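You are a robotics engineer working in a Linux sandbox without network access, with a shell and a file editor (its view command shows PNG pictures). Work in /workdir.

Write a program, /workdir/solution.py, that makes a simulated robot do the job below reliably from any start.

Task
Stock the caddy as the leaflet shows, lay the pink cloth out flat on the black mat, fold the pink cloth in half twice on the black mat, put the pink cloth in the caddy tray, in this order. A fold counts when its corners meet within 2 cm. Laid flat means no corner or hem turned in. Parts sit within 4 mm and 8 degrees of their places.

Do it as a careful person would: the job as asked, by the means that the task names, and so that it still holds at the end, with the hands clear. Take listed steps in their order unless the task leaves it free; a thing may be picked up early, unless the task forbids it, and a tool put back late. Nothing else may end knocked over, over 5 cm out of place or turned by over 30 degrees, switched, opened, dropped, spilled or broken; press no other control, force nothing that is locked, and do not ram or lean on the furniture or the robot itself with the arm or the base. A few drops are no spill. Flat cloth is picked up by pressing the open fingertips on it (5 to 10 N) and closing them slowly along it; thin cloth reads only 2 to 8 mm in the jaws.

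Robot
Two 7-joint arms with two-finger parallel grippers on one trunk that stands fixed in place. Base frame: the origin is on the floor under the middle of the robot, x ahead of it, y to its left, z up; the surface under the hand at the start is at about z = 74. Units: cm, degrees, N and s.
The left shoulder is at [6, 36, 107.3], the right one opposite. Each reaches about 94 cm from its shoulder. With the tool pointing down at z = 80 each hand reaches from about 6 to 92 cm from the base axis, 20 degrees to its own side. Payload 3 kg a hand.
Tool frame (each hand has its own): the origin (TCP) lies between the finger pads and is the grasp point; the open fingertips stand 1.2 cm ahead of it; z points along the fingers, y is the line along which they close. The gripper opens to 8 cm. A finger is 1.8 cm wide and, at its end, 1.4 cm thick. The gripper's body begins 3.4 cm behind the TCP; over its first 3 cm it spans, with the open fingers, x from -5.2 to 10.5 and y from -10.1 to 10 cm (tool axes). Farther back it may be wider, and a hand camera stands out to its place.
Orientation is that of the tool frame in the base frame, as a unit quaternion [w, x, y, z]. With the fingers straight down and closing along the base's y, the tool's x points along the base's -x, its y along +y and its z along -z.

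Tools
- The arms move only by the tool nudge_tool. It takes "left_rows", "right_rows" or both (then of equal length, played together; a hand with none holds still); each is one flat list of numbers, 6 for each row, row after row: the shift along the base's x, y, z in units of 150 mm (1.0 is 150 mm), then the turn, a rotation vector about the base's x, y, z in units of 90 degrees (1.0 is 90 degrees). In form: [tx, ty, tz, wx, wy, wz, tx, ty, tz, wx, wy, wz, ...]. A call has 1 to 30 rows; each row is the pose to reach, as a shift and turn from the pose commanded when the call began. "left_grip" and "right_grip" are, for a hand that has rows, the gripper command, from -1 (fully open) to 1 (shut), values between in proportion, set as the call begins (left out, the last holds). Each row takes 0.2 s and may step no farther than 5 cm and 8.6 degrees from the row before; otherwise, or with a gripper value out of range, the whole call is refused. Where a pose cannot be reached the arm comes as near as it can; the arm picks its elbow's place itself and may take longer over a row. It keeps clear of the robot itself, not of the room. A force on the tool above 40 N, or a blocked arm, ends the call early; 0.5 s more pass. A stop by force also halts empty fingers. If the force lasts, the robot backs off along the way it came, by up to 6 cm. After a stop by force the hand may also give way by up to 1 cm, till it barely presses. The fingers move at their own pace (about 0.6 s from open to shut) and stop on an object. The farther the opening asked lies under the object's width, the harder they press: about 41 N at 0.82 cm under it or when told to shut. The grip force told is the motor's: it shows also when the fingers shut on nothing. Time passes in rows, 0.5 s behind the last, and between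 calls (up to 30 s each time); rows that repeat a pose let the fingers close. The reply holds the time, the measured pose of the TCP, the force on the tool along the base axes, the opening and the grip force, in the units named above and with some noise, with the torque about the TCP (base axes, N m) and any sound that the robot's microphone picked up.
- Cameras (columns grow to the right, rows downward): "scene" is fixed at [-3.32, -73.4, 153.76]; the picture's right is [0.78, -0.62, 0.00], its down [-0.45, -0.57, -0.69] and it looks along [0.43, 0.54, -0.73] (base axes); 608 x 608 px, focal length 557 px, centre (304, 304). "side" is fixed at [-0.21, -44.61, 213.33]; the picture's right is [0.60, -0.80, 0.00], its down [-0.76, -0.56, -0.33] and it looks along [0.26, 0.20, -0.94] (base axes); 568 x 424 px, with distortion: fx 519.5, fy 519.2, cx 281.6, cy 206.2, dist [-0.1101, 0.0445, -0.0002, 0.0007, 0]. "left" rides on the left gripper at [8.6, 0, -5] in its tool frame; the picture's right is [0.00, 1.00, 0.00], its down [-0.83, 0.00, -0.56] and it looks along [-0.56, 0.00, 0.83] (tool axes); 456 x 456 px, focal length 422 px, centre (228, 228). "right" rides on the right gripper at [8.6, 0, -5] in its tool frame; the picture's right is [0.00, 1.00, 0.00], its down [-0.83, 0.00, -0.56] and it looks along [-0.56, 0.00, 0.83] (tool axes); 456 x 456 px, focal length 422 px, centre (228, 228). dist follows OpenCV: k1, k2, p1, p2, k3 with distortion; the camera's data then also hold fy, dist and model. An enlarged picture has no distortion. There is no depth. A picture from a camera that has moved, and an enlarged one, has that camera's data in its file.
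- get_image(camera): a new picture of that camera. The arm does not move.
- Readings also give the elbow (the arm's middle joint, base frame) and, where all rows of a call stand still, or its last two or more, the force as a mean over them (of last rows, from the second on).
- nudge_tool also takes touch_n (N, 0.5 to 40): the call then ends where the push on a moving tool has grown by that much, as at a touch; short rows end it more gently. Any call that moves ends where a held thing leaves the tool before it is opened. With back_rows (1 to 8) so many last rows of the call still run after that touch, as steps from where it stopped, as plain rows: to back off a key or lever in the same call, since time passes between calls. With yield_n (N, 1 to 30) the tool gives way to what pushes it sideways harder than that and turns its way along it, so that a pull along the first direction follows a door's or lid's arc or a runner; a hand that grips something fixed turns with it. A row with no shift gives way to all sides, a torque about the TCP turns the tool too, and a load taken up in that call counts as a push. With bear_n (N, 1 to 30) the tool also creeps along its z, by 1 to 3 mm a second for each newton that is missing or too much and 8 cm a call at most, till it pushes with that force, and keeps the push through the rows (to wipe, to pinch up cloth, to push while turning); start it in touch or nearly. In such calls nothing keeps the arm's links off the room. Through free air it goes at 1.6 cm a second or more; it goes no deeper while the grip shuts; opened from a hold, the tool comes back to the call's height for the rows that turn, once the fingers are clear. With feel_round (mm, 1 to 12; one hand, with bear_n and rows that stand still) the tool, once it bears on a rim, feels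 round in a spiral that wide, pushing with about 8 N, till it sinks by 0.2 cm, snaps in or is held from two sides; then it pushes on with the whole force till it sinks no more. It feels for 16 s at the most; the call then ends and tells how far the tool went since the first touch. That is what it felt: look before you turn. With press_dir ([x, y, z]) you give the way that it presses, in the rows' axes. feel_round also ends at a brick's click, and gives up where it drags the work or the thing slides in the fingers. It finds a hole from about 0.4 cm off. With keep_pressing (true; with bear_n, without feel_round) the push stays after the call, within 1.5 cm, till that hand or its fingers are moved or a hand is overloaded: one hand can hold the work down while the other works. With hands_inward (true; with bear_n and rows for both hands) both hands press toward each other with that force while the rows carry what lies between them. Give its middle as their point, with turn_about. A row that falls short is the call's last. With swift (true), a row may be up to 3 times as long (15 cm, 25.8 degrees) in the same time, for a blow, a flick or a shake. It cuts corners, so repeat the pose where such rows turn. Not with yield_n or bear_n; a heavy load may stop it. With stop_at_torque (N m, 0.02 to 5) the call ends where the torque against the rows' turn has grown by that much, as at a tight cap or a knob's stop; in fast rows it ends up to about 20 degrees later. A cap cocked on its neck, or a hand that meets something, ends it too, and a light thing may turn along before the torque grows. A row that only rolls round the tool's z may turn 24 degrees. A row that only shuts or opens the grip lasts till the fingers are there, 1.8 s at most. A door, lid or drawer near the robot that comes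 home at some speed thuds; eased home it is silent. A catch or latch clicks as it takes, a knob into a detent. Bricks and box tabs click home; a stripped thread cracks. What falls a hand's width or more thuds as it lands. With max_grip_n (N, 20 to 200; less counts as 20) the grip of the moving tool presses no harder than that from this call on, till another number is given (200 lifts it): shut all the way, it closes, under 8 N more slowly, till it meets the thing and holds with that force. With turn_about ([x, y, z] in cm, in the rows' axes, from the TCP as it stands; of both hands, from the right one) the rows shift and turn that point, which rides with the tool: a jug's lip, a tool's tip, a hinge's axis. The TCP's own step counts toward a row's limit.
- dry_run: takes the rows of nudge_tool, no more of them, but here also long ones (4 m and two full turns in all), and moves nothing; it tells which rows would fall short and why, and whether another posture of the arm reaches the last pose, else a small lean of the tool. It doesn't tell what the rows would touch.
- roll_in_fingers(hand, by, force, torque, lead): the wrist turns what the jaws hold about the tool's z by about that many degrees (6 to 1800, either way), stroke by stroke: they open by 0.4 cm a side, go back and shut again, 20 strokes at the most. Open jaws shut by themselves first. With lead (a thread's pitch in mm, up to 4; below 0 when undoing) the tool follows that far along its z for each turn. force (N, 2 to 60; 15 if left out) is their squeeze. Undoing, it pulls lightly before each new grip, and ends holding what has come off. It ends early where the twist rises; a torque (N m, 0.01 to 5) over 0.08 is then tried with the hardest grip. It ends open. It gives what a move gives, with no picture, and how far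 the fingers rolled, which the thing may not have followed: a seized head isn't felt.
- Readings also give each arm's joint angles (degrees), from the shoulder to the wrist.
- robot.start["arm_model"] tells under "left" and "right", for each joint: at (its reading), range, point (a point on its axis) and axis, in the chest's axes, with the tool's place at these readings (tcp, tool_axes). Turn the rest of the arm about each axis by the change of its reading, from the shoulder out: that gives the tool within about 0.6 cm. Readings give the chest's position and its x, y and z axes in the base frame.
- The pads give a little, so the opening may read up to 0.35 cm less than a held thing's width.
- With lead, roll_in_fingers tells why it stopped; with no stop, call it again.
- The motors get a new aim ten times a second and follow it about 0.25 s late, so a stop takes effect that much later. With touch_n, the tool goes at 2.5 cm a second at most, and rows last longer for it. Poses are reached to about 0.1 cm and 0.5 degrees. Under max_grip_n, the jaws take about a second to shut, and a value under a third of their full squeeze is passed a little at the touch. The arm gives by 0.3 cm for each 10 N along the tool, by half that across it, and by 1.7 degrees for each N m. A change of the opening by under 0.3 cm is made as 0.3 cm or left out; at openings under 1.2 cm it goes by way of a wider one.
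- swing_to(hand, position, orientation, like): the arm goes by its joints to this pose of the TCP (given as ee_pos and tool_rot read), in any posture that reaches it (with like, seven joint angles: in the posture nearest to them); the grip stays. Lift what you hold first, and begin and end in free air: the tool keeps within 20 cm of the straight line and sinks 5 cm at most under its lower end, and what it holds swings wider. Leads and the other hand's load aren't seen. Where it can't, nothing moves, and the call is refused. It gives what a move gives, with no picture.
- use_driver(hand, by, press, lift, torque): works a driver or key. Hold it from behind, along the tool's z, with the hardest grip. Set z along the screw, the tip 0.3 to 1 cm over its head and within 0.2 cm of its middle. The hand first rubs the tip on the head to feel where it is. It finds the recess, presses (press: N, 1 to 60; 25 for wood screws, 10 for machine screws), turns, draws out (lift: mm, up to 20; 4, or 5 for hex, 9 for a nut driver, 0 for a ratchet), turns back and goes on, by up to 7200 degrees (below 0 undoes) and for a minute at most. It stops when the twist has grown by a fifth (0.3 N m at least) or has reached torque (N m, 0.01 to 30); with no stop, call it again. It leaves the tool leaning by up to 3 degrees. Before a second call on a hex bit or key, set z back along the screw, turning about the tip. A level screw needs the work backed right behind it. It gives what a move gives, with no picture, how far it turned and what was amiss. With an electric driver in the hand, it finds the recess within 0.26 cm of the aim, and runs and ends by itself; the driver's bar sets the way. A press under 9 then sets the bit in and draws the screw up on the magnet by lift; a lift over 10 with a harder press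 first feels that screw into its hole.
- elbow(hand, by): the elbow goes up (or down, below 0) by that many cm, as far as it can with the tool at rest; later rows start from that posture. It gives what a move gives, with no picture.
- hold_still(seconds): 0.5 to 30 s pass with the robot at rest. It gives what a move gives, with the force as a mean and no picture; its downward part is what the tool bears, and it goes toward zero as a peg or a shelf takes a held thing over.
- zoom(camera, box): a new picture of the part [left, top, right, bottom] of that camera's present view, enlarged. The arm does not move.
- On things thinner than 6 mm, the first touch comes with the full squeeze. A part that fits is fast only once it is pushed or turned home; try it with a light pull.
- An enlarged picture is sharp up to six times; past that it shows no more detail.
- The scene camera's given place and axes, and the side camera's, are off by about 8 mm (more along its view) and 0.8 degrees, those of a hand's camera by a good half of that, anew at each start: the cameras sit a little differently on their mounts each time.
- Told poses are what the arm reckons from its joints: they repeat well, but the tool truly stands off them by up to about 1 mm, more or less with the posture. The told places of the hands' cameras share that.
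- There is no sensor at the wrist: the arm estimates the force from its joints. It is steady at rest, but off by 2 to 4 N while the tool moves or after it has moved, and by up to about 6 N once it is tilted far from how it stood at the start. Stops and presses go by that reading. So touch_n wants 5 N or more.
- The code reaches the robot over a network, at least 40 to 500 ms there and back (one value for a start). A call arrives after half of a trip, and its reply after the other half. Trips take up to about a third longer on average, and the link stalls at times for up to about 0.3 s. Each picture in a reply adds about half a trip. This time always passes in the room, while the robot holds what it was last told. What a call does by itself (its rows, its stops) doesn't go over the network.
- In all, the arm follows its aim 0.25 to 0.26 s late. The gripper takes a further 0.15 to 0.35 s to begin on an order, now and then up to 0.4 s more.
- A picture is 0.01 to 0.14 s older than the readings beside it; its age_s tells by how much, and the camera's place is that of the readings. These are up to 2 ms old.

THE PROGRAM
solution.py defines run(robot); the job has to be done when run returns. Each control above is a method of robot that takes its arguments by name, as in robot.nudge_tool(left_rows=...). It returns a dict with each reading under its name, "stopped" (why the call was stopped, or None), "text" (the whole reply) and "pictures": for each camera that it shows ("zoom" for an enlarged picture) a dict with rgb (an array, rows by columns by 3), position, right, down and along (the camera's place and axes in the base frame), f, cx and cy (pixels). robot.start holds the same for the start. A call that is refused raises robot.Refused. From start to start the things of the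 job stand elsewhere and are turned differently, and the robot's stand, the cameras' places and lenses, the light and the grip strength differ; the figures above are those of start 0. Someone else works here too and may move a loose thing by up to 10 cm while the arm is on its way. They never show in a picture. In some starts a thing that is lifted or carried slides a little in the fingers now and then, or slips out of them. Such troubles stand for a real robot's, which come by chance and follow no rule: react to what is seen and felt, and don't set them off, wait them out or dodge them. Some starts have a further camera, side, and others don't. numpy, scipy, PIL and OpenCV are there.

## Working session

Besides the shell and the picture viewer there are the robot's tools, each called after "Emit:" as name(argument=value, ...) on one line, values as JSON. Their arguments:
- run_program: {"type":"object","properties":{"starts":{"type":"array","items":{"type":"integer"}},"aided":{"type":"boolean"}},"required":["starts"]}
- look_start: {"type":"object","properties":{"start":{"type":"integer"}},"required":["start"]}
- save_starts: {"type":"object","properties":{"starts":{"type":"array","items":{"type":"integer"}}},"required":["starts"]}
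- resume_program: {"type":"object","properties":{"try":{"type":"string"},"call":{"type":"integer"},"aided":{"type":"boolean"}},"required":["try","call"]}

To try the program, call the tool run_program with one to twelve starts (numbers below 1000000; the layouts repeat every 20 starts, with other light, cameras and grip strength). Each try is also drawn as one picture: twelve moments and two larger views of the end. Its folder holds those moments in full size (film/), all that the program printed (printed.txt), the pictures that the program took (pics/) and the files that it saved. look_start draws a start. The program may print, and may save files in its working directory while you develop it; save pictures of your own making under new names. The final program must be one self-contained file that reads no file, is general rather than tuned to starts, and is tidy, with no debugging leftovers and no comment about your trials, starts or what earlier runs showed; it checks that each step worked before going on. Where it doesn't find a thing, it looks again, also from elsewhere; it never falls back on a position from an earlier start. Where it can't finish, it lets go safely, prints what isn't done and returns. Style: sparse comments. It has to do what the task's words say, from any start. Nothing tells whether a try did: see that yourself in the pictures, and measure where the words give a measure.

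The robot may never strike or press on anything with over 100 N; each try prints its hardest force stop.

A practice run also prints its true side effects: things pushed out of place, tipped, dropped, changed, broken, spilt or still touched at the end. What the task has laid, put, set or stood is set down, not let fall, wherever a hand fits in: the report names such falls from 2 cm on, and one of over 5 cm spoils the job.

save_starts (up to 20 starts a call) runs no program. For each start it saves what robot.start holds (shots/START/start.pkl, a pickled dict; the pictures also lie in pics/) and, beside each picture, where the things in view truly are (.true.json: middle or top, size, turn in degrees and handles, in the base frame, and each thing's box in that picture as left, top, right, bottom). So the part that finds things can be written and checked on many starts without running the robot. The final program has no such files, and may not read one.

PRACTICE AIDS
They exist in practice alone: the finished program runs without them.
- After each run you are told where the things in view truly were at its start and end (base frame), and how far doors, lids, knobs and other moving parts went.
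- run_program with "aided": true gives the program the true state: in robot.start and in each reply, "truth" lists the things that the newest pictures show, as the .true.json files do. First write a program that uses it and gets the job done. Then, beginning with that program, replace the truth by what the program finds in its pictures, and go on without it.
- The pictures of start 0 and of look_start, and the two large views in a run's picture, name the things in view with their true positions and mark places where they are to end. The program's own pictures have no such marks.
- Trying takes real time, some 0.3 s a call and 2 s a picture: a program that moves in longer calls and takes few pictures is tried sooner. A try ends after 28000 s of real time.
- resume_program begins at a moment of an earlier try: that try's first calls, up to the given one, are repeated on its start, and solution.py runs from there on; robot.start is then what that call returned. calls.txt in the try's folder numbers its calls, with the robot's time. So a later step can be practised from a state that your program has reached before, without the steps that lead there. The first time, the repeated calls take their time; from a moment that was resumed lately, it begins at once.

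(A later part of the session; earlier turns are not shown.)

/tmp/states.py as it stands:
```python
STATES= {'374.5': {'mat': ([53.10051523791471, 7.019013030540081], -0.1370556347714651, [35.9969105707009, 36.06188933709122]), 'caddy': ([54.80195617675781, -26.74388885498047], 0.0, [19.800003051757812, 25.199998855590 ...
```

View /workdir/v/m.png

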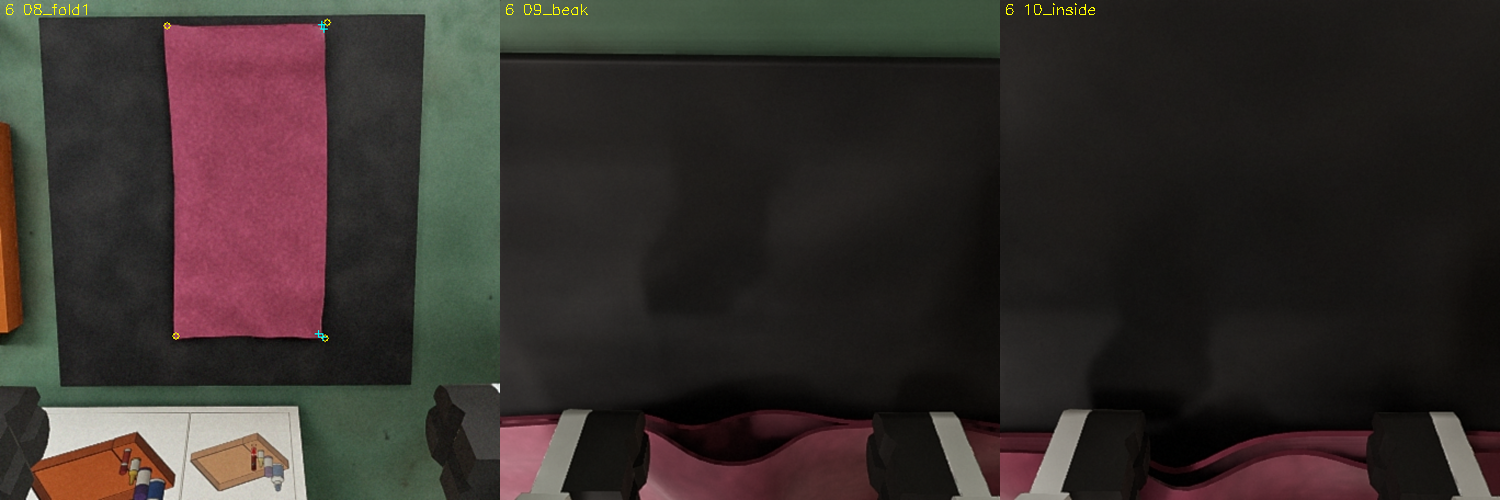

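```bash
cd /workdir; wc -l src2/*.py; cat mk2.sh; cat src2/a_base.py src2/c_bench.py
```

```text
  199 src2/a_base.py
  261 src2/b_vision.py
  100 src2/c_bench.py
  128 src2/d_stock.py
  105 src2/e_shape.py
  170 src2/f_hands.py
  152 src2/g_spread.py
  114 src2/h_fold.py
   22 src2/t_air.py
   41 src2/t_data.py
   66 src2/t_dev.py
    7 src2/t_pile.py
   12 src2/t_run.py
   16 src2/t_stock.py
   35 src2/t_x.py
   39 src2/t_x_fold.py
   35 src2/t_x_stow.py
 1502 total
#!/bin/bash
# mk2.sh testfile [try:call ...]
cd /workdir; T=${1:-src2/t_run.py}; shift
python3 - "$@" > /tmp/states.py <<'PY'
import sys
S={}
for a in sys.argv[1:]:
    r,c=a.split(':'); t=[l.split()[1] for l in open(f'/workdir/runs/{r}/calls.txt') if l.split()[0]==c][0]
    S[t]=eval([l for l in open(f'/workdir/runs/{r}/log.txt') if l.startswith('STATE')][0][6:])
print('STATES=',repr(S))
PY
cat src2/[a-s]_*.py /tmp/states.py src2/t_dev.py $T > solution.py; python3 -m pyflakes solution.py 2>/dev/null | grep -v "imported but" ; python3 -c "import ast;ast.parse(open('/workdir/solution.py').read())"
"""Stocks the caddy, lays the pink cloth flat, folds it twice and puts it in the tray. Units: cm, degrees, N."""
from collections import namedtuple

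import cv2
import numpy as np
from scipy import ndimage, optimize
from scipy.spatial.transform import Rotation

LEFT, RIGHT = "left", "right"
HANDS = (LEFT, RIGHT)
SIDE = {LEFT: 1, RIGHT: -1}
OTHER = {LEFT: RIGHT, RIGHT: LEFT}
SHOULDER = {LEFT: np.array([6.0, 36.0, 107.3]), RIGHT: np.array([6.0, -36.0, 107.3])}
TOOL_DOWN = Rotation.from_quat([0, 1, 0, 0])
CAMERA_IN_TOOL = np.array([8.6, 0.0, -5.0])
CAMERA_TILT = 34.2
FINGERTIP = 1.2


class Failed(Exception):
    """A step did not work."""


def vec(*values):
    return np.array(values, float)


def norm(v):
    return float(np.linalg.norm(v))


def unit(v):
    return np.asarray(v, float) / max(norm(v), 1e-9)


def heading(degrees):
    return vec(np.cos(np.radians(degrees)), np.sin(np.radians(degrees)))


def bearing(v):
    return float(np.degrees(np.arctan2(v[1], v[0])))


def wrap(angle, period=360.0):
    return (angle + period / 2) % period - period / 2


def cross(a, b):
    return a[..., 0] * b[..., 1] - a[..., 1] * b[..., 0]


def pose(xy, z, yaw=0.0, pitch=0.0, roll=0.0):
    """Fingers down at yaw, pitch, roll 0; pitch tips them toward the heading, away from the hand camera."""
    return vec(xy[0], xy[1], z, yaw, pitch, roll)


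def attitude(p):
    return Rotation.from_euler("ZYX", [p[3], -p[4], p[5]], degrees=True) * TOOL_DOWN


def stretch_of(hand, p):
    """How far the wrist is from the shoulder in this pose."""
    fingers = attitude(p).apply([0, 0, 1])
    flange = p[:3] - 20.7 * fingers - SHOULDER[hand]
    axial = flange @ fingers
    return float(np.hypot(axial, norm(flange - axial * fingers) - 8.8))


def leaned(hand, p, most=30, sideways=True):
    """The pose, with the fingers tipped away from the shoulder or toward it as far as the arm's reach asks for."""
    outward = heading(bearing(p[:2] - SHOULDER[hand][:2]) - p[3]) * (1 if stretch_of(hand, p) > 45 else -1)
    outward = outward if sideways else vec(np.sign(outward[0]), 0)
    for lean in range(0, most + 1, 2):
        tipped = p + vec(0, 0, 0, 0, *outward * lean)
        if 25 < stretch_of(hand, tipped) < 69.5:
            break
    return tipped


def usable_yaw(hand, xy, yaw):
    """The same heading as a yaw that the last joint can take at this place, or None."""
    outward = bearing(np.asarray(xy) - SHOULDER[hand][:2])
    turn = wrap(SIDE[hand] * (yaw - outward) + 45) - 45
    return outward + SIDE[hand] * turn if -185 < turn < 95 else None


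def look_pose(hand, xy, z, distance, yaw=0.0, above=(0, 8)):
    """A pose whose camera looks at (xy, z) from this distance, as steeply as the arm's reach allows.

    above: how many degrees over the picture's middle the spot may show, at least and at most."""
    outward = bearing(xy - SHOULDER[hand][:2])
    for tilt in range(above[0], 56, 4):
        back = max(0, tilt - above[1])
        for turn in (yaw,) if back < 10 else (yaw, outward):
            p = pose(xy - heading(turn) * distance * heading(back)[1], z + distance * heading(back)[0], turn, tilt - CAMERA_TILT)
            p[:3] -= attitude(p).apply(CAMERA_IN_TOOL)
            if stretch_of(hand, p) < 68.5:
                return p
    return p


def shifted(p, dx=0.0, dy=0.0, dz=0.0):
    return p + vec(dx, dy, dz, 0, 0, 0)


def at_height(p, z):
    return shifted(p, dz=z - p[2])


class Arms:
    """Moves the hands along straight paths through absolute poses."""

    def __init__(self, robot):
        self.robot = robot
        self.reading = robot.start
        self.aim = {h: self.measured(h, 0.0) for h in HANDS}

    def measured(self, hand, near_yaw=None):
        w, x, y, z = self.reading[hand + "_tool_rot"]
        yaw, pitch, roll = (Rotation.from_quat([x, y, z, w]) * TOOL_DOWN.inv()).as_euler("ZYX", degrees=True)
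        near_yaw = self.aim[hand][3] if near_yaw is None else near_yaw
        return vec(*self.reading[hand + "_ee_pos"], near_yaw + wrap(yaw - near_yaw), -pitch, roll)

    def width(self, hand):
        return self.reading[hand + "_width"]

    def force(self, hand):
        return vec(*self.reading[hand + "_contact_force"])

    def _samples(self, paths, step, turn):
        rows = {h: [] for h in paths}
        last = {h: self.aim[h] for h in paths}
        for goals in zip(*paths.values()):
            goals = dict(zip(paths, goals))
            n = max(max(norm((goals[h] - last[h])[:3]) / step, norm((goals[h] - last[h])[3:]) / turn) for h in paths)
            n = max(1, int(np.ceil(n - 1e-6)))
            for h in paths:
                rows[h] += [last[h] + (goals[h] - last[h]) * k / n for k in range(1, n + 1)]
            last = goals
        return rows

    def _rows(self, hand, poses):
        start = self.aim[hand]
        turns = [(attitude(p) * attitude(start).inv()).as_rotvec(degrees=True) for p in poses]
        return [float(v) for p, w in zip(poses, turns) for v in (*(p - start)[:3] / 15, *w / 90)]

    def follow(self, paths, step=4.5, turn=7.5, opening=None, **options):
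        """Plays one list of poses per hand together. Returns why it stopped, or None."""
        rows = self._samples(paths, step, turn)
        total, done = len(next(iter(rows.values()))), 0
        while done < total:
            count = min(30, total - done, int(165 / turn))
            call = dict(options)
            for h in paths:
                call[h + "_rows"] = self._rows(h, rows[h][done:done + count])
                if opening is not None:
                    call[h + "_grip"] = float(np.clip(1 - opening / 4, -1, 1))
            self.reading = self.robot.nudge_tool(**call)
            done += count
            stopped = self.reading["stopped"]
            for h in paths:
                self.aim[h] = rows[h][done - 1]
                now = self.measured(h)
                off = max(norm((now - self.aim[h])[:3]), norm((now - self.aim[h])[3:]) / 5)
                if stopped or off > 0.4 or "bear_n" in options:
                    self.aim[h] = now
                if off > 1.5 and not stopped and "bear_n" not in options:
                    stopped = "out of reach"
            if stopped:
                return stopped
        return None

    def move(self, hand, *poses, **options):
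        return self.follow({hand: poses}, **options)

    def swing(self, hand, p, joints):
        x, y, z, w = attitude(p).as_quat()
        try:
            self.reading = self.robot.swing_to(hand=hand, position=p[:3].tolist(), orientation=[w, x, y, z],
                                               like=joints.tolist())
            self.aim[hand] = self.measured(hand, p[3])
        except self.robot.Refused as refusal:
            print(f"the {hand} arm keeps its posture: {refusal}")

    def set_opening(self, hands, opening, rows=1, **options):
        return self.follow({h: [self.aim[h]] * rows for h in hands}, opening=opening, **options)

    def wait(self, seconds):
        self.reading = self.robot.hold_still(seconds=seconds)

    def picture(self, camera):
        return self.robot.get_image(camera=camera)["pictures"][camera]

    def settle(self, hand):
        """Takes out what the hand stands off its aim, in free air."""
        goal = self.aim[hand]
        if norm((self.measured(hand) - goal)[:2]) > 0.06:
            self.aim[hand] = self.measured(hand)
            self.move(hand, shifted(goal, dz=0.4), goal)


# ---------------------------------------------------------------- the bench

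CLEAR = TABLE + 17


class Bench:
    """Finds the mat and the caddy, and learns how the hand cameras sit."""

    def __init__(self, robot):
        self.arms = Arms(robot)
        self.mounts = {h: np.zeros(6) for h in HANDS}
        self.postures = {}
        self.mat = self.caddy = None

    def view(self, hand):
        return View(self.arms.picture(hand), self.mounts[hand], self.arms.width(hand))

    def travel(self, goals, height=CLEAR, exact=True, **options):
        """Takes the hands to their goals by way of a safe height."""
        paths = {}
        for hand, goal in goals.items():
            start = self.arms.aim[hand]
            paths[hand] = [at_height(start, max(start[2], height)), at_height(goal, max(goal[2], height)), goal]
        keep = [k for k in range(3) if k == 1 or any(norm(p[k] - (p[1] if k else self.arms.aim[h])) > 0.01
                                                     for h, p in paths.items())]
        stopped = self.arms.follow({h: [p[k] for k in keep] for h, p in paths.items()}, **options)
        if stopped and exact:
            raise Failed(f"the hand did not get to its place: {stopped}")

    def look(self, hand, xy, z, distance, **options):
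        self.travel({hand: look_pose(hand, xy, z, distance, **options)}, exact=False, opening=8)
        return self.view(hand)

    def rest_pose(self, hand):
        return pose((42, 46 * SIDE[hand]), 110)

    def rest(self, *hands):
        """Takes the hands out of the way, and back to their usual posture if the elbow has wandered."""
        self.travel({h: self.rest_pose(h) for h in hands}, exact=False, opening=8)
        for hand in hands:
            joints = vec(*self.arms.reading[hand + "_joint angles"])
            if np.abs(joints - self.postures.setdefault(hand, joints)).max() > 45:
                self.arms.swing(hand, self.rest_pose(hand), self.postures[hand])

    def survey(self):
        self.arms.follow({h: [at_height(self.arms.aim[h], 112), pose((46, y), 122, 0, -22)]
                          for h, y in ((LEFT, 14), (RIGHT, -28))}, opening=8)
        views = [(h, self.view(h)) for h in HANDS]
        mat, whole = find_mat([v for _, v in views])
        for spot in (vec(65, 0), vec(55, 30), vec(55, -40), vec(75, 20), vec(75, -20)):
            if whole:
                break
            spot = spot if mat is None else (mat.centre * 3 + spot) / 4
            hand = LEFT if spot[1] > 0 else RIGHT
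            self.rest(OTHER[hand])
            views.append((hand, self.look(hand, spot, TABLE, 58)))
            mat, whole = find_mat([v for _, v in views])
        if not whole:
            raise Failed("the black mat was not found")
        self.mat = mat
        for spread in (0, 3):
            views += self.corner_views(spread)
            self.mat, self.mounts, error = calibrate(views, mat, self.mounts)
            if error < 0.08:
                return
        raise Failed("the hand cameras could not be lined up with the mat")

    def corner_views(self, spread):
        """Both hands look at the mat's near corners from several sides and heights."""
        views = []
        for yaw, distance, pitch in ((-60, 32, None), (-60, 0, 0), (0, 22, None), (60, 0, 0), (60, 32, None), (0, 46, None)):
            goals = {}
            for hand in HANDS:
                corner = self.mat.point(-self.mat.size[0] / 2, SIDE[hand] * self.mat.size[1] / 2)
                spot = corner + vec(5 + spread, SIDE[hand])
                if pitch is None:
                    goals[hand] = look_pose(hand, spot, TABLE, max(distance, 28), yaw)
                else:
                    goals[hand] = pose(spot - 6 * heading(yaw) + vec(3, 0), CLEAR + 2, yaw, pitch)
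            if goals[LEFT][1] - goals[RIGHT][1] > 30:
                self.travel(goals, exact=False)
                views += [(h, self.view(h)) for h in HANDS]
        return views

    def locate_caddy(self):
        self.rest(LEFT)
        guess = self.mat.point(0, -self.mat.size[1]) if self.caddy is None else self.caddy.centre
        for offset in ((-6, 0), (0, -15), (10, 10), (-15, 15)):
            view = self.look(RIGHT, guess + offset, TABLE, 54)
            box, whole = find_caddy(view)
            if whole:
                self.caddy = box
                return view
            guess = guess if box is None else box.centre
        raise Failed("the caddy was not found")

    def in_caddy(self, xy, margin=0.0):
        return bool((np.abs(self.caddy.local(xy)) < self.caddy.size / 2 + margin).all())
```

```bash
cd /workdir; cat src2/e_shape.py src2/f_hands.py
```

```text
# ---------------------------------------------------------------- the cloth in pictures

CLOTH = 30.0
CLOTH_LEVEL = MAT_TOP + 0.1
PINCH_OPENING = 4.5


def pink_mask(view):
    red, green, blue = cv2.split(view.smooth)
    excess, share = red - green, (red - green) / (red + green + 8)
    pink = view.hue_mask(295, 358, 0.14) & (excess > 14)
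    if pink.sum() < 200:
        return np.zeros_like(pink)
    nearby = cv2.dilate(excess, np.ones((7, 7), np.uint8))
    coloured = cv2.dilate((share > 0.55 * np.median(share[pink])).astype(np.uint8), np.ones((5, 5), np.uint8)) > 0
    return coloured & (excess > np.maximum(0.3 * nearby, 7)) & (blue > 0.93 * green) & view.clear


class Shape:
    """The cloth's outline as one view shows it."""

    def __init__(self, view, level=CLOTH_LEVEL):
        self.view = view
        self.plan = plan = Plan(view.ground(view.centre, level), 42, 0.1)
        outlines = plan.outlines(plan.opened(view.sample(pink_mask(view), plan.xy, level) > 0.5, 0.1))
        self.area = signed_area(outlines[0]) if outlines else 0.0
        if self.area < 15:
            return
        self.outline = outlines[0]
        cells = np.round((self.outline - plan.origin)[:, ::-1] / plan.cell).astype(np.int32)
        self.mask = cv2.fillPoly(np.zeros(plan.xy.shape[:2], np.uint8), [cells], 1)
        self.depth = cv2.distanceTransform(self.mask, cv2.DIST_L2, 5) * plan.cell
        self.centre = plan.xy[self.mask > 0].mean(0)
        self.in_view = cv2.erode(view.sees(plan.xy, level).astype(np.uint8), plan.disc(0.5))
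        self.whole = plan.at(self.in_view, self.outline).all()

    def extreme(self, direction):
        along = self.outline @ unit(direction)
        return self.outline[along > along.max() - 0.12].mean(0)

    def inward(self, tip, radius=6.0):
        near = (self.mask > 0) & (np.linalg.norm(self.plan.xy - tip, axis=2) < radius)
        return bearing(self.plan.xy[near].mean(0) - tip)

    def tips(self):
        """The outline's pointed places, those that stick out most first."""
        points = self.outline
        ahead, behind = np.roll(points, -35, 0) - points, np.roll(points, 35, 0) - points
        angle = np.degrees(np.arctan2(cross(ahead, behind), (ahead * behind).sum(1))) % 360
        sharp = np.flatnonzero((angle == ndimage.minimum_filter1d(angle, 50, mode="wrap")) & (angle < 135))
        reach = {k: norm(points[k] - self.centre) + 0.3 * points[k][1] - max(angle[k] - 95, 0) / 8 for k in sharp}
        return [points[k] for k in sorted(reach, key=reach.get, reverse=True)] + [self.centre]

    def room(self, spots, yaw):
        """How far inside the outline the edges of both open fingertips come down, for a pinch at each spot."""
        return np.array([self.plan.at(self.depth, spots + side * (PINCH_OPENING / 2 + 0.5) * heading(yaw + 90)
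                                      + edge * heading(yaw)) for side in (-1, 1) for edge in (-0.45, 0.45)])

    def pinch_near(self, tip, yaw):
        """The place near tip where both fingertips come down on cloth, or astride a narrow end."""
        spots = Plan(tip, 6, 0.15).xy.reshape(-1, 2)
        middle, distance = self.plan.at(self.depth, spots), np.linalg.norm(spots - tip, axis=1)
        cost = np.abs(distance - 3.3) + 5 * np.maximum(distance - 4.2, 0) - 1.5 * np.minimum(middle, 1.5)
        return spots[np.argmin(cost + 1.5 * np.maximum(0.4 - self.room(spots, yaw), 0).sum(0))]

    def pinch_inside(self, corner, yaw):
        """The place nearest to the corner where both fingertips are well on the cloth."""
        spots = Plan(corner, 9, 0.1).xy.reshape(-1, 2)
        short = np.maximum(0.9 - self.room(spots, yaw).min(0), 0)
        return spots[np.argmin(np.linalg.norm(spots - corner, axis=1) + 30 * short)]

    def corners(self, box):
        """The outermost points toward the box's near right, far right, far left and near left."""
        return np.array([self.extreme(a * box.u + b * box.v) for a, b in ((-1, -1), (1, -1), (1, 1), (-1, 1))])

    def hem_at(self, point, outward):
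        """Where the line through point in this direction leaves the cloth."""
        line = point + np.outer(np.arange(-8, 8, 0.05), outward)
        inside = np.flatnonzero(self.plan.at(self.mask, line))
        return line[inside[-1]] if len(inside) else point

    def frame(self):
        """Where straight lines through the four hems meet, in the order of corners()."""
        box = Box.around(self.outline)
        points, normals, levels = self.outline - box.centre, [], []
        for normal, _, half in box.sides():
            tangent = vec(-normal[1], normal[0])
            hem = points[(np.abs(points @ tangent) < 0.7 * half) & (points @ normal > 0)]
            slope, level = np.polyfit(hem @ tangent, hem @ normal, 1) if len(hem) > 9 else (0, 0)
            normals.append(normal - slope * tangent)
            levels.append(level)
        return np.array([box.centre + np.linalg.lstsq([normals[k], normals[k + 1]], [levels[k], levels[k + 1]], rcond=None)[0]
                         for k in (-2, -1, 0, 1)])

    def hem_lengths(self):
        """Of the right, far, left and near hem."""
        frame = self.frame()
        return np.linalg.norm(np.roll(frame, -1, 0) - frame, axis=1)

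    def shortfalls(self):
        """How far the cloth stays short of each corner of its frame."""
        return np.array([0.0 if self.plan.at(self.mask, c) else np.linalg.norm(self.outline - c, axis=1).min()
                         for c in self.frame()])


# ---------------------------------------------------------------- handling cloth

EMPTY = 0.13
LAY_RUN = (0.0, 3.5, 8.5, 19.5, 45.0)
LAY_HEIGHT = (3.4, 5.3, 8.8, 18.8, 46.0)
HAND_BODY = np.array([(x, y, -3.4) for x, half in ((-5.2, 10), (0, 10), (5.2, 10), (8, 4), (11, 3))
                      for y in np.linspace(-half, half, 7)])


def touching(xy, z, yaw, pitch):
    """The leaning pose whose fingertips come down with their lower edge at xy."""
    p = pose(xy, z, yaw, pitch)
    return shifted(p, *-attitude(p).apply([0.9 * np.clip(pitch / 4, -1, 1), 0, FINGERTIP])[:2])


class Handler:
    """The ways of taking, carrying and putting down the cloth."""

    def __init__(self, bench):
        self.bench, self.arms, self.mat = bench, bench.arms, bench.mat
        self.holding = set()
        self.last_seen = self.mat.point(0, 25)

    def see(self, near=None, distance=50):
        """The whole cloth from above, with both hands free."""
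        if self.arms.aim[LEFT][1] - self.arms.aim[RIGHT][1] < 12:
            self.bench.rest(*HANDS)
        spots = [self.last_seen if near is None else near] + [self.mat.point(0, v) for v in (0, 35, -35)]
        for spot in spots:
            for extra in (0, 4, 10, 18):
                hand = min(HANDS, key=lambda h: norm(spot - SHOULDER[h][:2]) - 3 * SIDE[h])
                aside = self.bench.rest_pose(OTHER[hand])
                aside[1] = SIDE[hand] * min(SIDE[hand] * aside[1], SIDE[hand] * spot[1] - 42)
                self.bench.travel({hand: look_pose(hand, spot, TABLE, distance + extra, above=(7, 7)),
                                   OTHER[hand]: aside}, exact=False, opening=8)
                shape = Shape(self.bench.view(hand))
                if shape.area < 15:
                    break
                spot = self.last_seen = Box.around(shape.outline).centre
                if shape.whole or extra == 18:
                    return shape
        raise Failed("the pink cloth was not found")

    def see_tip(self, hand, near, direction):
        """The cloth's end in this direction, while the other hand holds it."""
        for _ in range(3):
            shape = Shape(self.bench.look(hand, near, TABLE, 34))
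            if shape.area < 15:
                near = near - 10 * direction
                continue
            near = shape.extreme(direction)
            if shape.plan.at(shape.in_view, near + 2 * direction):
                return shape, near
        raise Failed("the cloth's end was not seen")

    def press(self, hands, deeper=0.15):
        """Feels for the surface with each hand, then bears on it with a few newtons."""
        for hand in hands:
            start = self.arms.aim[hand]
            self.arms.move(hand, at_height(start, TABLE + 0.6), step=0.3, touch_n=5)
            self.arms.aim[hand] = at_height(start, self.arms.aim[hand][2])
        self.arms.follow({h: [shifted(self.arms.aim[h], dz=-deeper)] for h in hands})

    def shut(self, hands):
        for _ in range(4):
            if not self.arms.set_opening(hands, 0, rows=2):
                break
            self.arms.follow({h: [shifted(self.arms.aim[h], dz=-0.08)] for h in hands})

    def pinch(self, grips, opening=PINCH_OPENING, height=TABLE + 3.2, over=CLEAR, lift=0.9):
        self.bench.travel({h: at_height(p, height) for h, p in grips.items()}, height=over, opening=opening)
        missing = list(grips)
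        for deeper in (0.15, 0.2, 0.25):
            self.press(missing, deeper)
            self.shut(missing)
            self.arms.follow({h: [shifted(self.arms.aim[h], dz=lift)] for h in missing})
            self.holding |= {h for h in missing if self.arms.width(h) >= EMPTY}
            missing = [h for h in missing if h not in self.holding]
            if not missing:
                return
            self.arms.follow({h: [shifted(self.arms.aim[h], dz=0.8)] for h in missing})
            self.arms.set_opening(missing, opening)
        raise Failed("the fingers did not get hold of the cloth")

    def carry(self, paths, step=3.0, **options):
        """Follows the paths, leaning the hands where the reach needs it, and checks that the cloth is still held."""
        paths = {h: [leaned(h, p) for p in path] for h, path in paths.items()}
        stopped = self.arms.follow(paths, step=step, **options)
        if any(self.arms.width(h) < EMPTY - 0.03 for h in self.holding):
            raise Failed("the cloth slipped out of the fingers")
        if stopped and "touch_n" not in options:
            raise Failed(stopped)
        return stopped

    def side_by_side(self, middle, gap, z, yaws):
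        return {h: pose(middle + SIDE[h] * gap / 2 * self.mat.v, z, self.mat.yaw + yaws[h]) for h in HANDS}

    def gap(self):
        return norm(self.arms.aim[LEFT][:2] - self.arms.aim[RIGHT][:2])

    def stretch(self, middle, gap, most, z, yaws, pull=5):
        """Lifts the cloth with both hands and draws them apart till it is taut. Returns their distance."""
        start = self.side_by_side(middle, gap, z, yaws)
        rise = {h: at_height((self.arms.aim[h] * 3 + start[h]) / 4, (self.arms.aim[h][2] + z) / 2) for h in HANDS}
        self.carry({h: [rise[h], start[h]] for h in HANDS})
        taut = self.carry({h: [p] for h, p in self.side_by_side(middle, most, z, yaws).items()}, step=0.22, touch_n=pull)
        return self.gap() - (0.4 if taut else 0)

    def lay(self, ends, direction, length):
        """Draws the hanging cloth onto the table, the hands coming down to their ends along direction."""
        runs = [length] + [s for s in LAY_RUN[::-1] if s < length - 1]
        paths = {h: [at_height(shifted(end, *-direction * s), TABLE + np.interp(s, LAY_RUN, LAY_HEIGHT)) for s in runs]
                 for h, end in ends.items()}
        top = {h: shifted(path[0], dz=3) for h, path in paths.items()}
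        self.carry({h: [at_height(self.arms.aim[h], max(self.arms.aim[h][2], top[h][2] - 12)), top[h]] for h in ends})
        self.carry(paths, step=2.0)

    def release(self, hands=HANDS, opening=4.0):
        hands = [h for h in hands if h in self.holding]
        if hands:
            self.holding -= set(hands)
            self.arms.set_opening(hands, opening, rows=2)
            self.arms.follow({h: [shifted(self.arms.aim[h], dz=8)] for h in hands})

    def put_down(self):
        """After a mishap: sets down on the mat whatever is still held."""
        held = [h for h in self.holding if self.arms.width(h) >= EMPTY - 0.03]
        if len(held) == 1:
            hand = held[0]
            self.bench.rest(OTHER[hand])
            goal = pose(self.mat.point(-6, 5 * SIDE[hand]), TABLE + 40, -60 * SIDE[hand])
            self.arms.move(hand, leaned(hand, at_height(self.arms.aim[hand], goal[2])), leaned(hand, goal), step=3)
        if held:
            self.arms.follow({h: [leaned(h, at_height(self.arms.aim[h], TABLE + 6))] for h in held}, step=2.5)
            self.last_seen = np.mean([self.arms.aim[h][:2] for h in held], 0)
        self.release()

    def beside_caddy(self, p):
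        """The pose, leaned away from the parts in the caddy as far as the hand's body needs."""
        for lean in range(0, 23, 2):
            tipped = p + vec(0, 0, 0, 0, *heading(bearing(-self.mat.v) - p[3]) * lean)
            if not any(self.bench.in_caddy(xy, -0.3) for xy in (p[:3] + attitude(tipped).apply(HAND_BODY))[:, :2]):
                return tipped
        raise Failed("the caddy is in the way")

    def fingertips_at(self, hand, xy):
        return self.beside_caddy(leaned(hand, pose(xy, TABLE + 1.7, self.mat.yaw), most=20, sideways=False))

    def slide(self, starts, ends):
        """Presses the shut fingertips on the cloth's leading hem and draws it over the mat."""
        goals = {h: self.fingertips_at(h, ends[h]) for h in HANDS}
        self.bench.travel({h: shifted(goals[h], *starts[h] - ends[h], 1.2) for h in HANDS}, opening=0)
        self.press(HANDS, 0.1)
        for _ in range(3):
            if not self.arms.follow({h: [at_height(goals[h], self.arms.aim[h][2])] for h in HANDS}, step=0.45, bear_n=6):
                break
        self.arms.follow({h: [shifted(self.arms.aim[h], dz=4)] for h in HANDS})

    def brush(self, hand, corner, outward):
        """Skims over the cloth toward a corner that has curled up."""
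        end = self.fingertips_at(hand, corner + outward)
        start = shifted(end, *-9 * outward)
        self.bench.rest(OTHER[hand])
        self.bench.travel({hand: shifted(start, dz=1.8)}, opening=0)
        self.press([hand], -0.5)
        z = self.arms.aim[hand][2] - 0.42
        self.arms.move(hand, at_height(start, z), at_height(end, z), step=0.6)
        self.arms.move(hand, shifted(self.arms.aim[hand], dz=4))
```

```bash
cd /workdir; cat src2/g_spread.py src2/h_fold.py
```

```text
# ---------------------------------------------------------------- laying the cloth flat

class Spreader:
    """Opens the crumpled cloth and lays it flat on the mat."""

    def __init__(self, handler):
        self.do, self.arms, self.mat = handler, handler.arms, handler.mat
        x, y = self.mat.centre
        self.home = self.mat.point(-1.8, 1.8)
        self.work = vec(max(45, x - 10), np.clip(0, y + 7, y + 22))
        self.near_end = self.mat.point(min(max(-16, 35 - x), 48.5 - x), 6)
        self.far_end = self.mat.point(14.5, 4.2)

    def note(self, *what):
        pass

    def run(self):
        """Returns the cloth's outline once it lies flat."""
        shape, rounds = self.do.see(), 0
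        self.note("pile", shape)
        for _ in range(9):
            try:
                if rounds >= 3 or not self.can_take(shape, -1):
                    rounds = 0
                    self.open_out(shape)
                else:
                    self.lay_again(shape, -1)
                rounds += 1
                shape = self.do.see(self.near_end + 12 * self.mat.u)
                self.note("toward", shape, shape.corners(self.mat))
                if self.can_take(shape, 1):
                    self.lay_again(shape, 1)
                    shape = self.smooth(self.do.see(self.home + 4 * self.mat.u, 44))
                    if self.is_flat(shape):
                        return shape
            except Failed as trouble:
                print(f"cloth: {trouble}; trying again")
                self.note("FAILED", trouble)
                self.do.put_down()
                shape = self.do.see()
                self.note("after", shape)
        raise Failed("the cloth does not lie flat")

    def is_flat(self, shape):
        on_mat = (np.abs(self.mat.local(shape.outline)) < self.mat.size / 2 + 0.2).all()
        return (on_mat and shape.area > 0.97 * CLOTH ** 2 and shape.hem_lengths().min() > CLOTH - 0.7
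                and shape.shortfalls().max() < 1.4)

    def take_tip(self, shape, tips):
        """Pinches one of the tips with the left hand. Returns the yaw at which the cloth trails to the right."""
        for tip in tips:
            inward = shape.inward(tip)
            yaw = wrap(inward + 35, 180) - 35
            grip = leaned(LEFT, pose(shape.pinch_near(tip, yaw), TABLE + 1.5, yaw), most=16, sideways=False)
            if stretch_of(LEFT, grip) < 70.5 and self.mat.local(grip[:2])[1] > -10:
                self.do.pinch({LEFT: grip}, height=TABLE + 7)
                return self.mat.yaw + (-90 if abs(wrap(yaw - inward)) < 90 else 70)
        raise Failed("no end of the cloth is in reach")

    def hold_diagonal(self, shape):
        """Hung by one corner, the cloth trails the opposite one; hung by any other point, it trails some corner."""
        tips, end = shape.tips(), self.work + 21 * self.mat.v
        for _ in range(4):
            self.do.bench.rest(RIGHT)
            yaw = self.take_tip(shape, tips)
            self.do.lay({LEFT: pose(end, 0, yaw)}, self.mat.v, 41)
            shape, tip = self.do.see_tip(RIGHT, end - 31 * self.mat.v, -self.mat.v)
            self.note("kite", shape, tip, norm(tip - end))
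            if norm(tip - end) > 31:
                turn = np.clip(shape.inward(tip), 60, 120)
                grip = self.do.beside_caddy(pose(shape.pinch_near(tip, turn), 0, turn))
                self.do.pinch({RIGHT: grip}, height=TABLE + 4)
                return {LEFT: yaw - self.mat.yaw, RIGHT: 90}
            self.do.release()
            tips = [tip] + shape.tips()
        raise Failed("two opposite corners were not found")

    def open_out(self, shape):
        """The taut diagonal is laid as a triangle; its upper apex and one end of the diagonal are then neighbours."""
        yaws = self.hold_diagonal(shape)
        u, v = self.mat.u, self.mat.v
        apex = self.work - 7 * u + 3 * v
        gap = self.do.stretch(apex, self.do.gap() - 3, 37, TABLE + 29, yaws, pull=8)
        self.note("diagonal", gap)
        if gap < 31:
            raise Failed("the hands do not hold opposite corners")
        ends = self.do.side_by_side(apex + 22 * u, gap, 0, yaws)
        ends[RIGHT][4] = 15
        self.do.lay(ends, u, 24)
        self.do.release([LEFT])
        shape, tip = self.do.see_tip(LEFT, apex + 5 * u + 4 * v, -u)
        self.note("triangle", shape, tip)
        yaw = np.clip(shape.inward(tip), -30, 10)
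        grip = pose(shape.pinch_near(tip, yaw), TABLE + 9, yaw)
        self.do.bench.travel({LEFT: shifted(grip, *12 * v)})
        self.do.pinch({LEFT: grip}, height=TABLE + 4, over=TABLE + 7)
        yaws = {LEFT: -50, RIGHT: 50}
        gap = self.do.stretch(self.near_end + 15 * u, 20, 28, TABLE + 36, yaws)
        self.note("edge", gap)
        self.do.lay(self.do.side_by_side(self.near_end, gap, 0, yaws), -u, 28)
        self.do.release()

    def corner_grips(self, shape, way):
        """Pinches at the two far corners (way 1) or the two near ones (way -1)."""
        corners = dict(zip((RIGHT, LEFT), shape.corners(self.mat)[[1, 2] if way > 0 else [0, 3]]))
        turn = np.clip(wrap(bearing(corners[LEFT] - corners[RIGHT]) - 90), -25, 25)
        yaws = {h: turn - 90 * SIDE[h] for h in HANDS}
        return {h: pose(shape.pinch_inside(corners[h], yaws[h]), TABLE + 1.5, yaws[h]) for h in HANDS}

    def can_take(self, shape, way):
        grips = self.corner_grips(shape, way)
        return (shape.area > 0.6 * CLOTH ** 2 and grips[LEFT][1] - grips[RIGHT][1] > 18
                and all(22 < stretch_of(h, p) < 71 and self.mat.local(p[:2])[0] < 12.5 for h, p in grips.items()))

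    def lay_again(self, shape, way):
        """Takes two corners and draws the cloth out behind them, away from the robot or toward it."""
        self.do.pinch({h: self.do.beside_caddy(p) for h, p in self.corner_grips(shape, way).items()})
        yaws, end, direction = {LEFT: -90, RIGHT: 90}, self.far_end if way > 0 else self.near_end, way * self.mat.u
        gap = self.do.stretch(end - 16 * direction, min(self.do.gap(), 26) - 1, 28, TABLE + 33, yaws)
        self.note("edge", gap)
        ends = self.do.side_by_side(end, gap, 0, yaws)
        for hand in HANDS:
            ends[hand][5] = 18 * SIDE[hand] * (way > 0)
        self.do.lay(ends, direction, 28)
        self.do.release()

    def draw_home(self, shape):
        """Draws the cloth to its place by the near hem, which unrolls what is tucked under the far one."""
        right, _, _, left = shape.frame()
        along = unit(left - right)
        outward = vec(-along[1], along[0])
        starts = {h: shape.hem_at((left + right) / 2 + SIDE[h] * 11.5 * along, outward) - 2.2 * outward for h in HANDS}
        self.do.slide(starts, {h: self.home - (CLOTH / 2 - 1.8) * self.mat.u + SIDE[h] * 11.5 * self.mat.v for h in HANDS})

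    def smooth(self, shape):
        self.note("away", shape, shape.frame(), shape.hem_lengths(), shape.shortfalls())
        for _ in range(2):
            lengths, near_hem = shape.hem_lengths(), self.mat.local(shape.frame()[[0, 3]])[:, 0].mean()
            if self.is_flat(shape) or shape.area < 0.8 * CLOTH ** 2 or lengths[3] < CLOTH - 2 or near_hem < -15.8:
                break
            self.draw_home(shape)
            shape = self.do.see(self.home, 44)
            self.note("drawn", shape, self.mat.local(shape.frame()), shape.hem_lengths(), shape.shortfalls())
        curled = shape.frame()[shape.shortfalls() > 0.9]
        if len(curled) and shape.hem_lengths().min() > CLOTH - 1:
            for corner in curled:
                self.do.brush(LEFT if corner[1] > shape.centre[1] else RIGHT, corner, unit(corner - shape.centre))
            shape = self.do.see(self.home, 44)
            self.note("brushed", shape, self.mat.local(shape.frame()), shape.hem_lengths(), shape.shortfalls())
        return shape


# ---------------------------------------------------------------- folding and stowing

# The hands' way while the hanging fold is drawn out: distance past the middle of where it comes to lie, and height.
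FOLD_WAY = ((-15.0, 20.0), (-15.0, 16.8), (-10.0, 15.0), (-5.0, 11.0), (1.0, 5.5), (5.0, 3.5), (6.5, 2.7))
STOW_WAY = ((-8.5, 17.0), (-7.0, 14.0), (-2.5, 9.0), (1.5, 5.5), (4.5, 4.0), (5.5, 3.3))


class Folder:
    """Folds by pinching both ends of the fold line, lifting till the halves hang together, and drawing them out."""

    def __init__(self, handler, home):
        self.do, self.arms, self.mat, self.home = handler, handler.arms, handler.mat, home
        self.bench = handler.bench
        self.P = dict(bias=0.0, inset=0.5, pitch=10, dz=2.0, tip=22, overlap=0.8, end=10)

    def note(self, *what):
        pass

    def draw_out(self, middle, direction, thickness=0.0):
        """Lays what hangs between the hands with its middle here and the fold toward direction."""
        held = {h: self.arms.aim[h] for h in HANDS}
        across = vec(-direction[1], direction[0])
        span = held[LEFT][:2] - held[RIGHT][:2]
        across *= np.sign(across @ span)
        turn = wrap(bearing(across) - bearing(span))
        paths = {h: [shifted(p, dz=9)] for h, p in held.items()}
        for hand, p in held.items():
            line = middle + SIDE[hand] * across * norm(span) / 2
            paths[hand] += [pose(line + s * direction, TABLE + z + thickness, p[3] + turn, p[4]) for s, z in FOLD_WAY]
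        self.do.carry({h: path[:2] for h, path in paths.items()}, step=2.0)
        self.do.carry({h: path[2:] for h, path in paths.items()}, step=1.5)
        self.do.release()

    def fold_first(self, shape):
        near_right, far_right, far_left, near_left = shape.frame()
        ends = {-1: (near_left + near_right) / 2, 1: (far_left + far_right) / 2}
        line = unit(ends[1] - ends[-1])
        far = LEFT if shape.centre[1] > 0 else RIGHT
        grips = {}
        for hand, side in ((OTHER[far], -1), (far, 1)):
            spot = ends[side] - side * 1.3 * line
            worst = pose(spot - SIDE[hand] * 8 * self.mat.v, TABLE + 2, bearing(line))
            grips[hand] = touching(spot, 0, bearing(line), 15 if side < 0 else leaned(hand, worst, 16, False)[4])
        self.bench.rest(*HANDS)
        self.do.pinch(grips)
        self.draw_out(self.home, -self.mat.v)
        shape = self.do.see(self.home, 42)
        self.note("fold1", shape, shape.frame(), shape.hem_lengths(), shape.shortfalls())
        return shape

    def lower_hem(self, near, outward):
        """Where the lower layer ends, as the left hand's camera shows it between the fingers."""
        view, steps = self.bench.view(LEFT), np.arange(-3, 4, 0.03)
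        xy = near + np.outer(np.arange(-4, 4.1, 0.4), (-outward[1], outward[0]))[:, None] + np.outer(steps, outward)
        cloth = view.sample(pink_mask(view), xy, CLOTH_LEVEL) > 0.5
        ends = [steps[np.flatnonzero(line)[-1]] for line in cloth if line.any() and not line[-1]]
        self.note("beak", view, np.array(ends))
        if len(ends) < 6:
            raise Failed("the folded cloth is not where it was")
        return near + np.percentile(ends, 60) * outward

    def fold_second(self, shape):
        """A pinch takes only the layer that it bears on, so the right hand first lifts the upper one off the lower."""
        near_right, far_right, far_left, near_left = frame = shape.frame()
        yaw = bearing(far_right - near_right + far_left - near_left) + 90
        out = heading(yaw)
        fold = shape.hem_at(frame.mean(0) - 7.5 * out, -out) + self.P["bias"] * heading(yaw - 90)
        self.bench.rest(*HANDS)
        self.do.pinch({RIGHT: touching(fold + self.P["inset"] * out, 0, yaw, self.P["pitch"])}, opening=5, lift=0.1)
        held = self.arms.aim[RIGHT]
        self.bench.travel({LEFT: pose(fold + 17.5 * out, TABLE + 3.5, yaw - 180, 6)}, opening=PINCH_OPENING)
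        self.do.carry({RIGHT: [pose(held, held[2] + self.P["dz"], yaw, self.P["tip"])]}, step=1.0)
        hem = self.lower_hem(fold + 13.5 * out, out)
        outside = pose(hem + 1.6 * out, TABLE + 2.6, yaw - 180)
        self.arms.move(LEFT, outside)
        self.do.press([LEFT], -0.6)
        outside[2] = self.arms.aim[LEFT][2] - 0.25
        self.arms.move(LEFT, outside)
        self.arms.move(LEFT, shifted(outside, *(-0.7 - self.P["overlap"]) * out), step=0.4)
        self.note("inside", self.bench.view(LEFT), outside[2] - 0.35)
        self.do.press([LEFT])
        self.note("z", self.arms.aim[LEFT][2] + 0.15)
        self.do.shut([LEFT])
        self.do.holding.add(LEFT)
        self.do.carry({LEFT: [shifted(self.arms.aim[LEFT], dz=2)], RIGHT: [pose(held, held[2] + 2, yaw, self.P["end"])]}, step=1.0)
        self.note("level", self.bench.view(LEFT), self.arms.width(LEFT), self.arms.width(RIGHT))
        self.draw_out(self.mat.point(-3 - np.clip(self.mat.centre[0] - 60, 0, 5.5), 1.8), -self.mat.u, 0.2)
        shape = self.do.see(self.home - 3 * self.mat.u, 30)
        self.note("fold2", shape, shape.frame(), shape.hem_lengths(), shape.shortfalls())
        return shape

    def stow(self, shape):
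        """Scoops up the last fold, one finger on the mat and one on the cloth, and draws it out in the tray."""
        self.bench.locate_caddy()
        tray = Box(self.bench.caddy.point(0, -2.7), self.bench.caddy.yaw, (18.6, 18.6))
        box = Box.around(shape.outline)
        edge = shape.hem_at(box.point(-box.size[0] / 2, 0), -box.u)
        self.bench.travel({RIGHT: pose(edge + 2.0 * box.u, TABLE + 4, box.yaw + 90, 0, 2)}, opening=5)
        self.do.press([RIGHT], 0.12)
        for opening in np.arange(4.3, 0.7, -0.7):
            self.arms.move(RIGHT, shifted(self.arms.aim[RIGHT], *0.35 * box.u), opening=opening)
        self.do.shut([RIGHT])
        self.do.holding.add(RIGHT)
        self.note("scooped", self.arms.width(RIGHT))
        held = self.arms.aim[RIGHT]
        way = [pose(tray.centre - s * tray.u, TABLE + z, tray.yaw + 90) for s, z in STOW_WAY]
        self.do.carry({RIGHT: [shifted(held, *6 * box.u, 10), at_height(shifted(held, *10 * box.u), TABLE + 30),
                               at_height(way[0], TABLE + 30), shifted(way[0], dz=4)]}, step=2.0)
        self.do.carry({RIGHT: way}, step=1.5)
        self.do.release(opening=3)
        shape = Shape(self.bench.look(RIGHT, tray.centre, TABLE, 32), TABLE + 1)
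        self.note("tray", shape)
```

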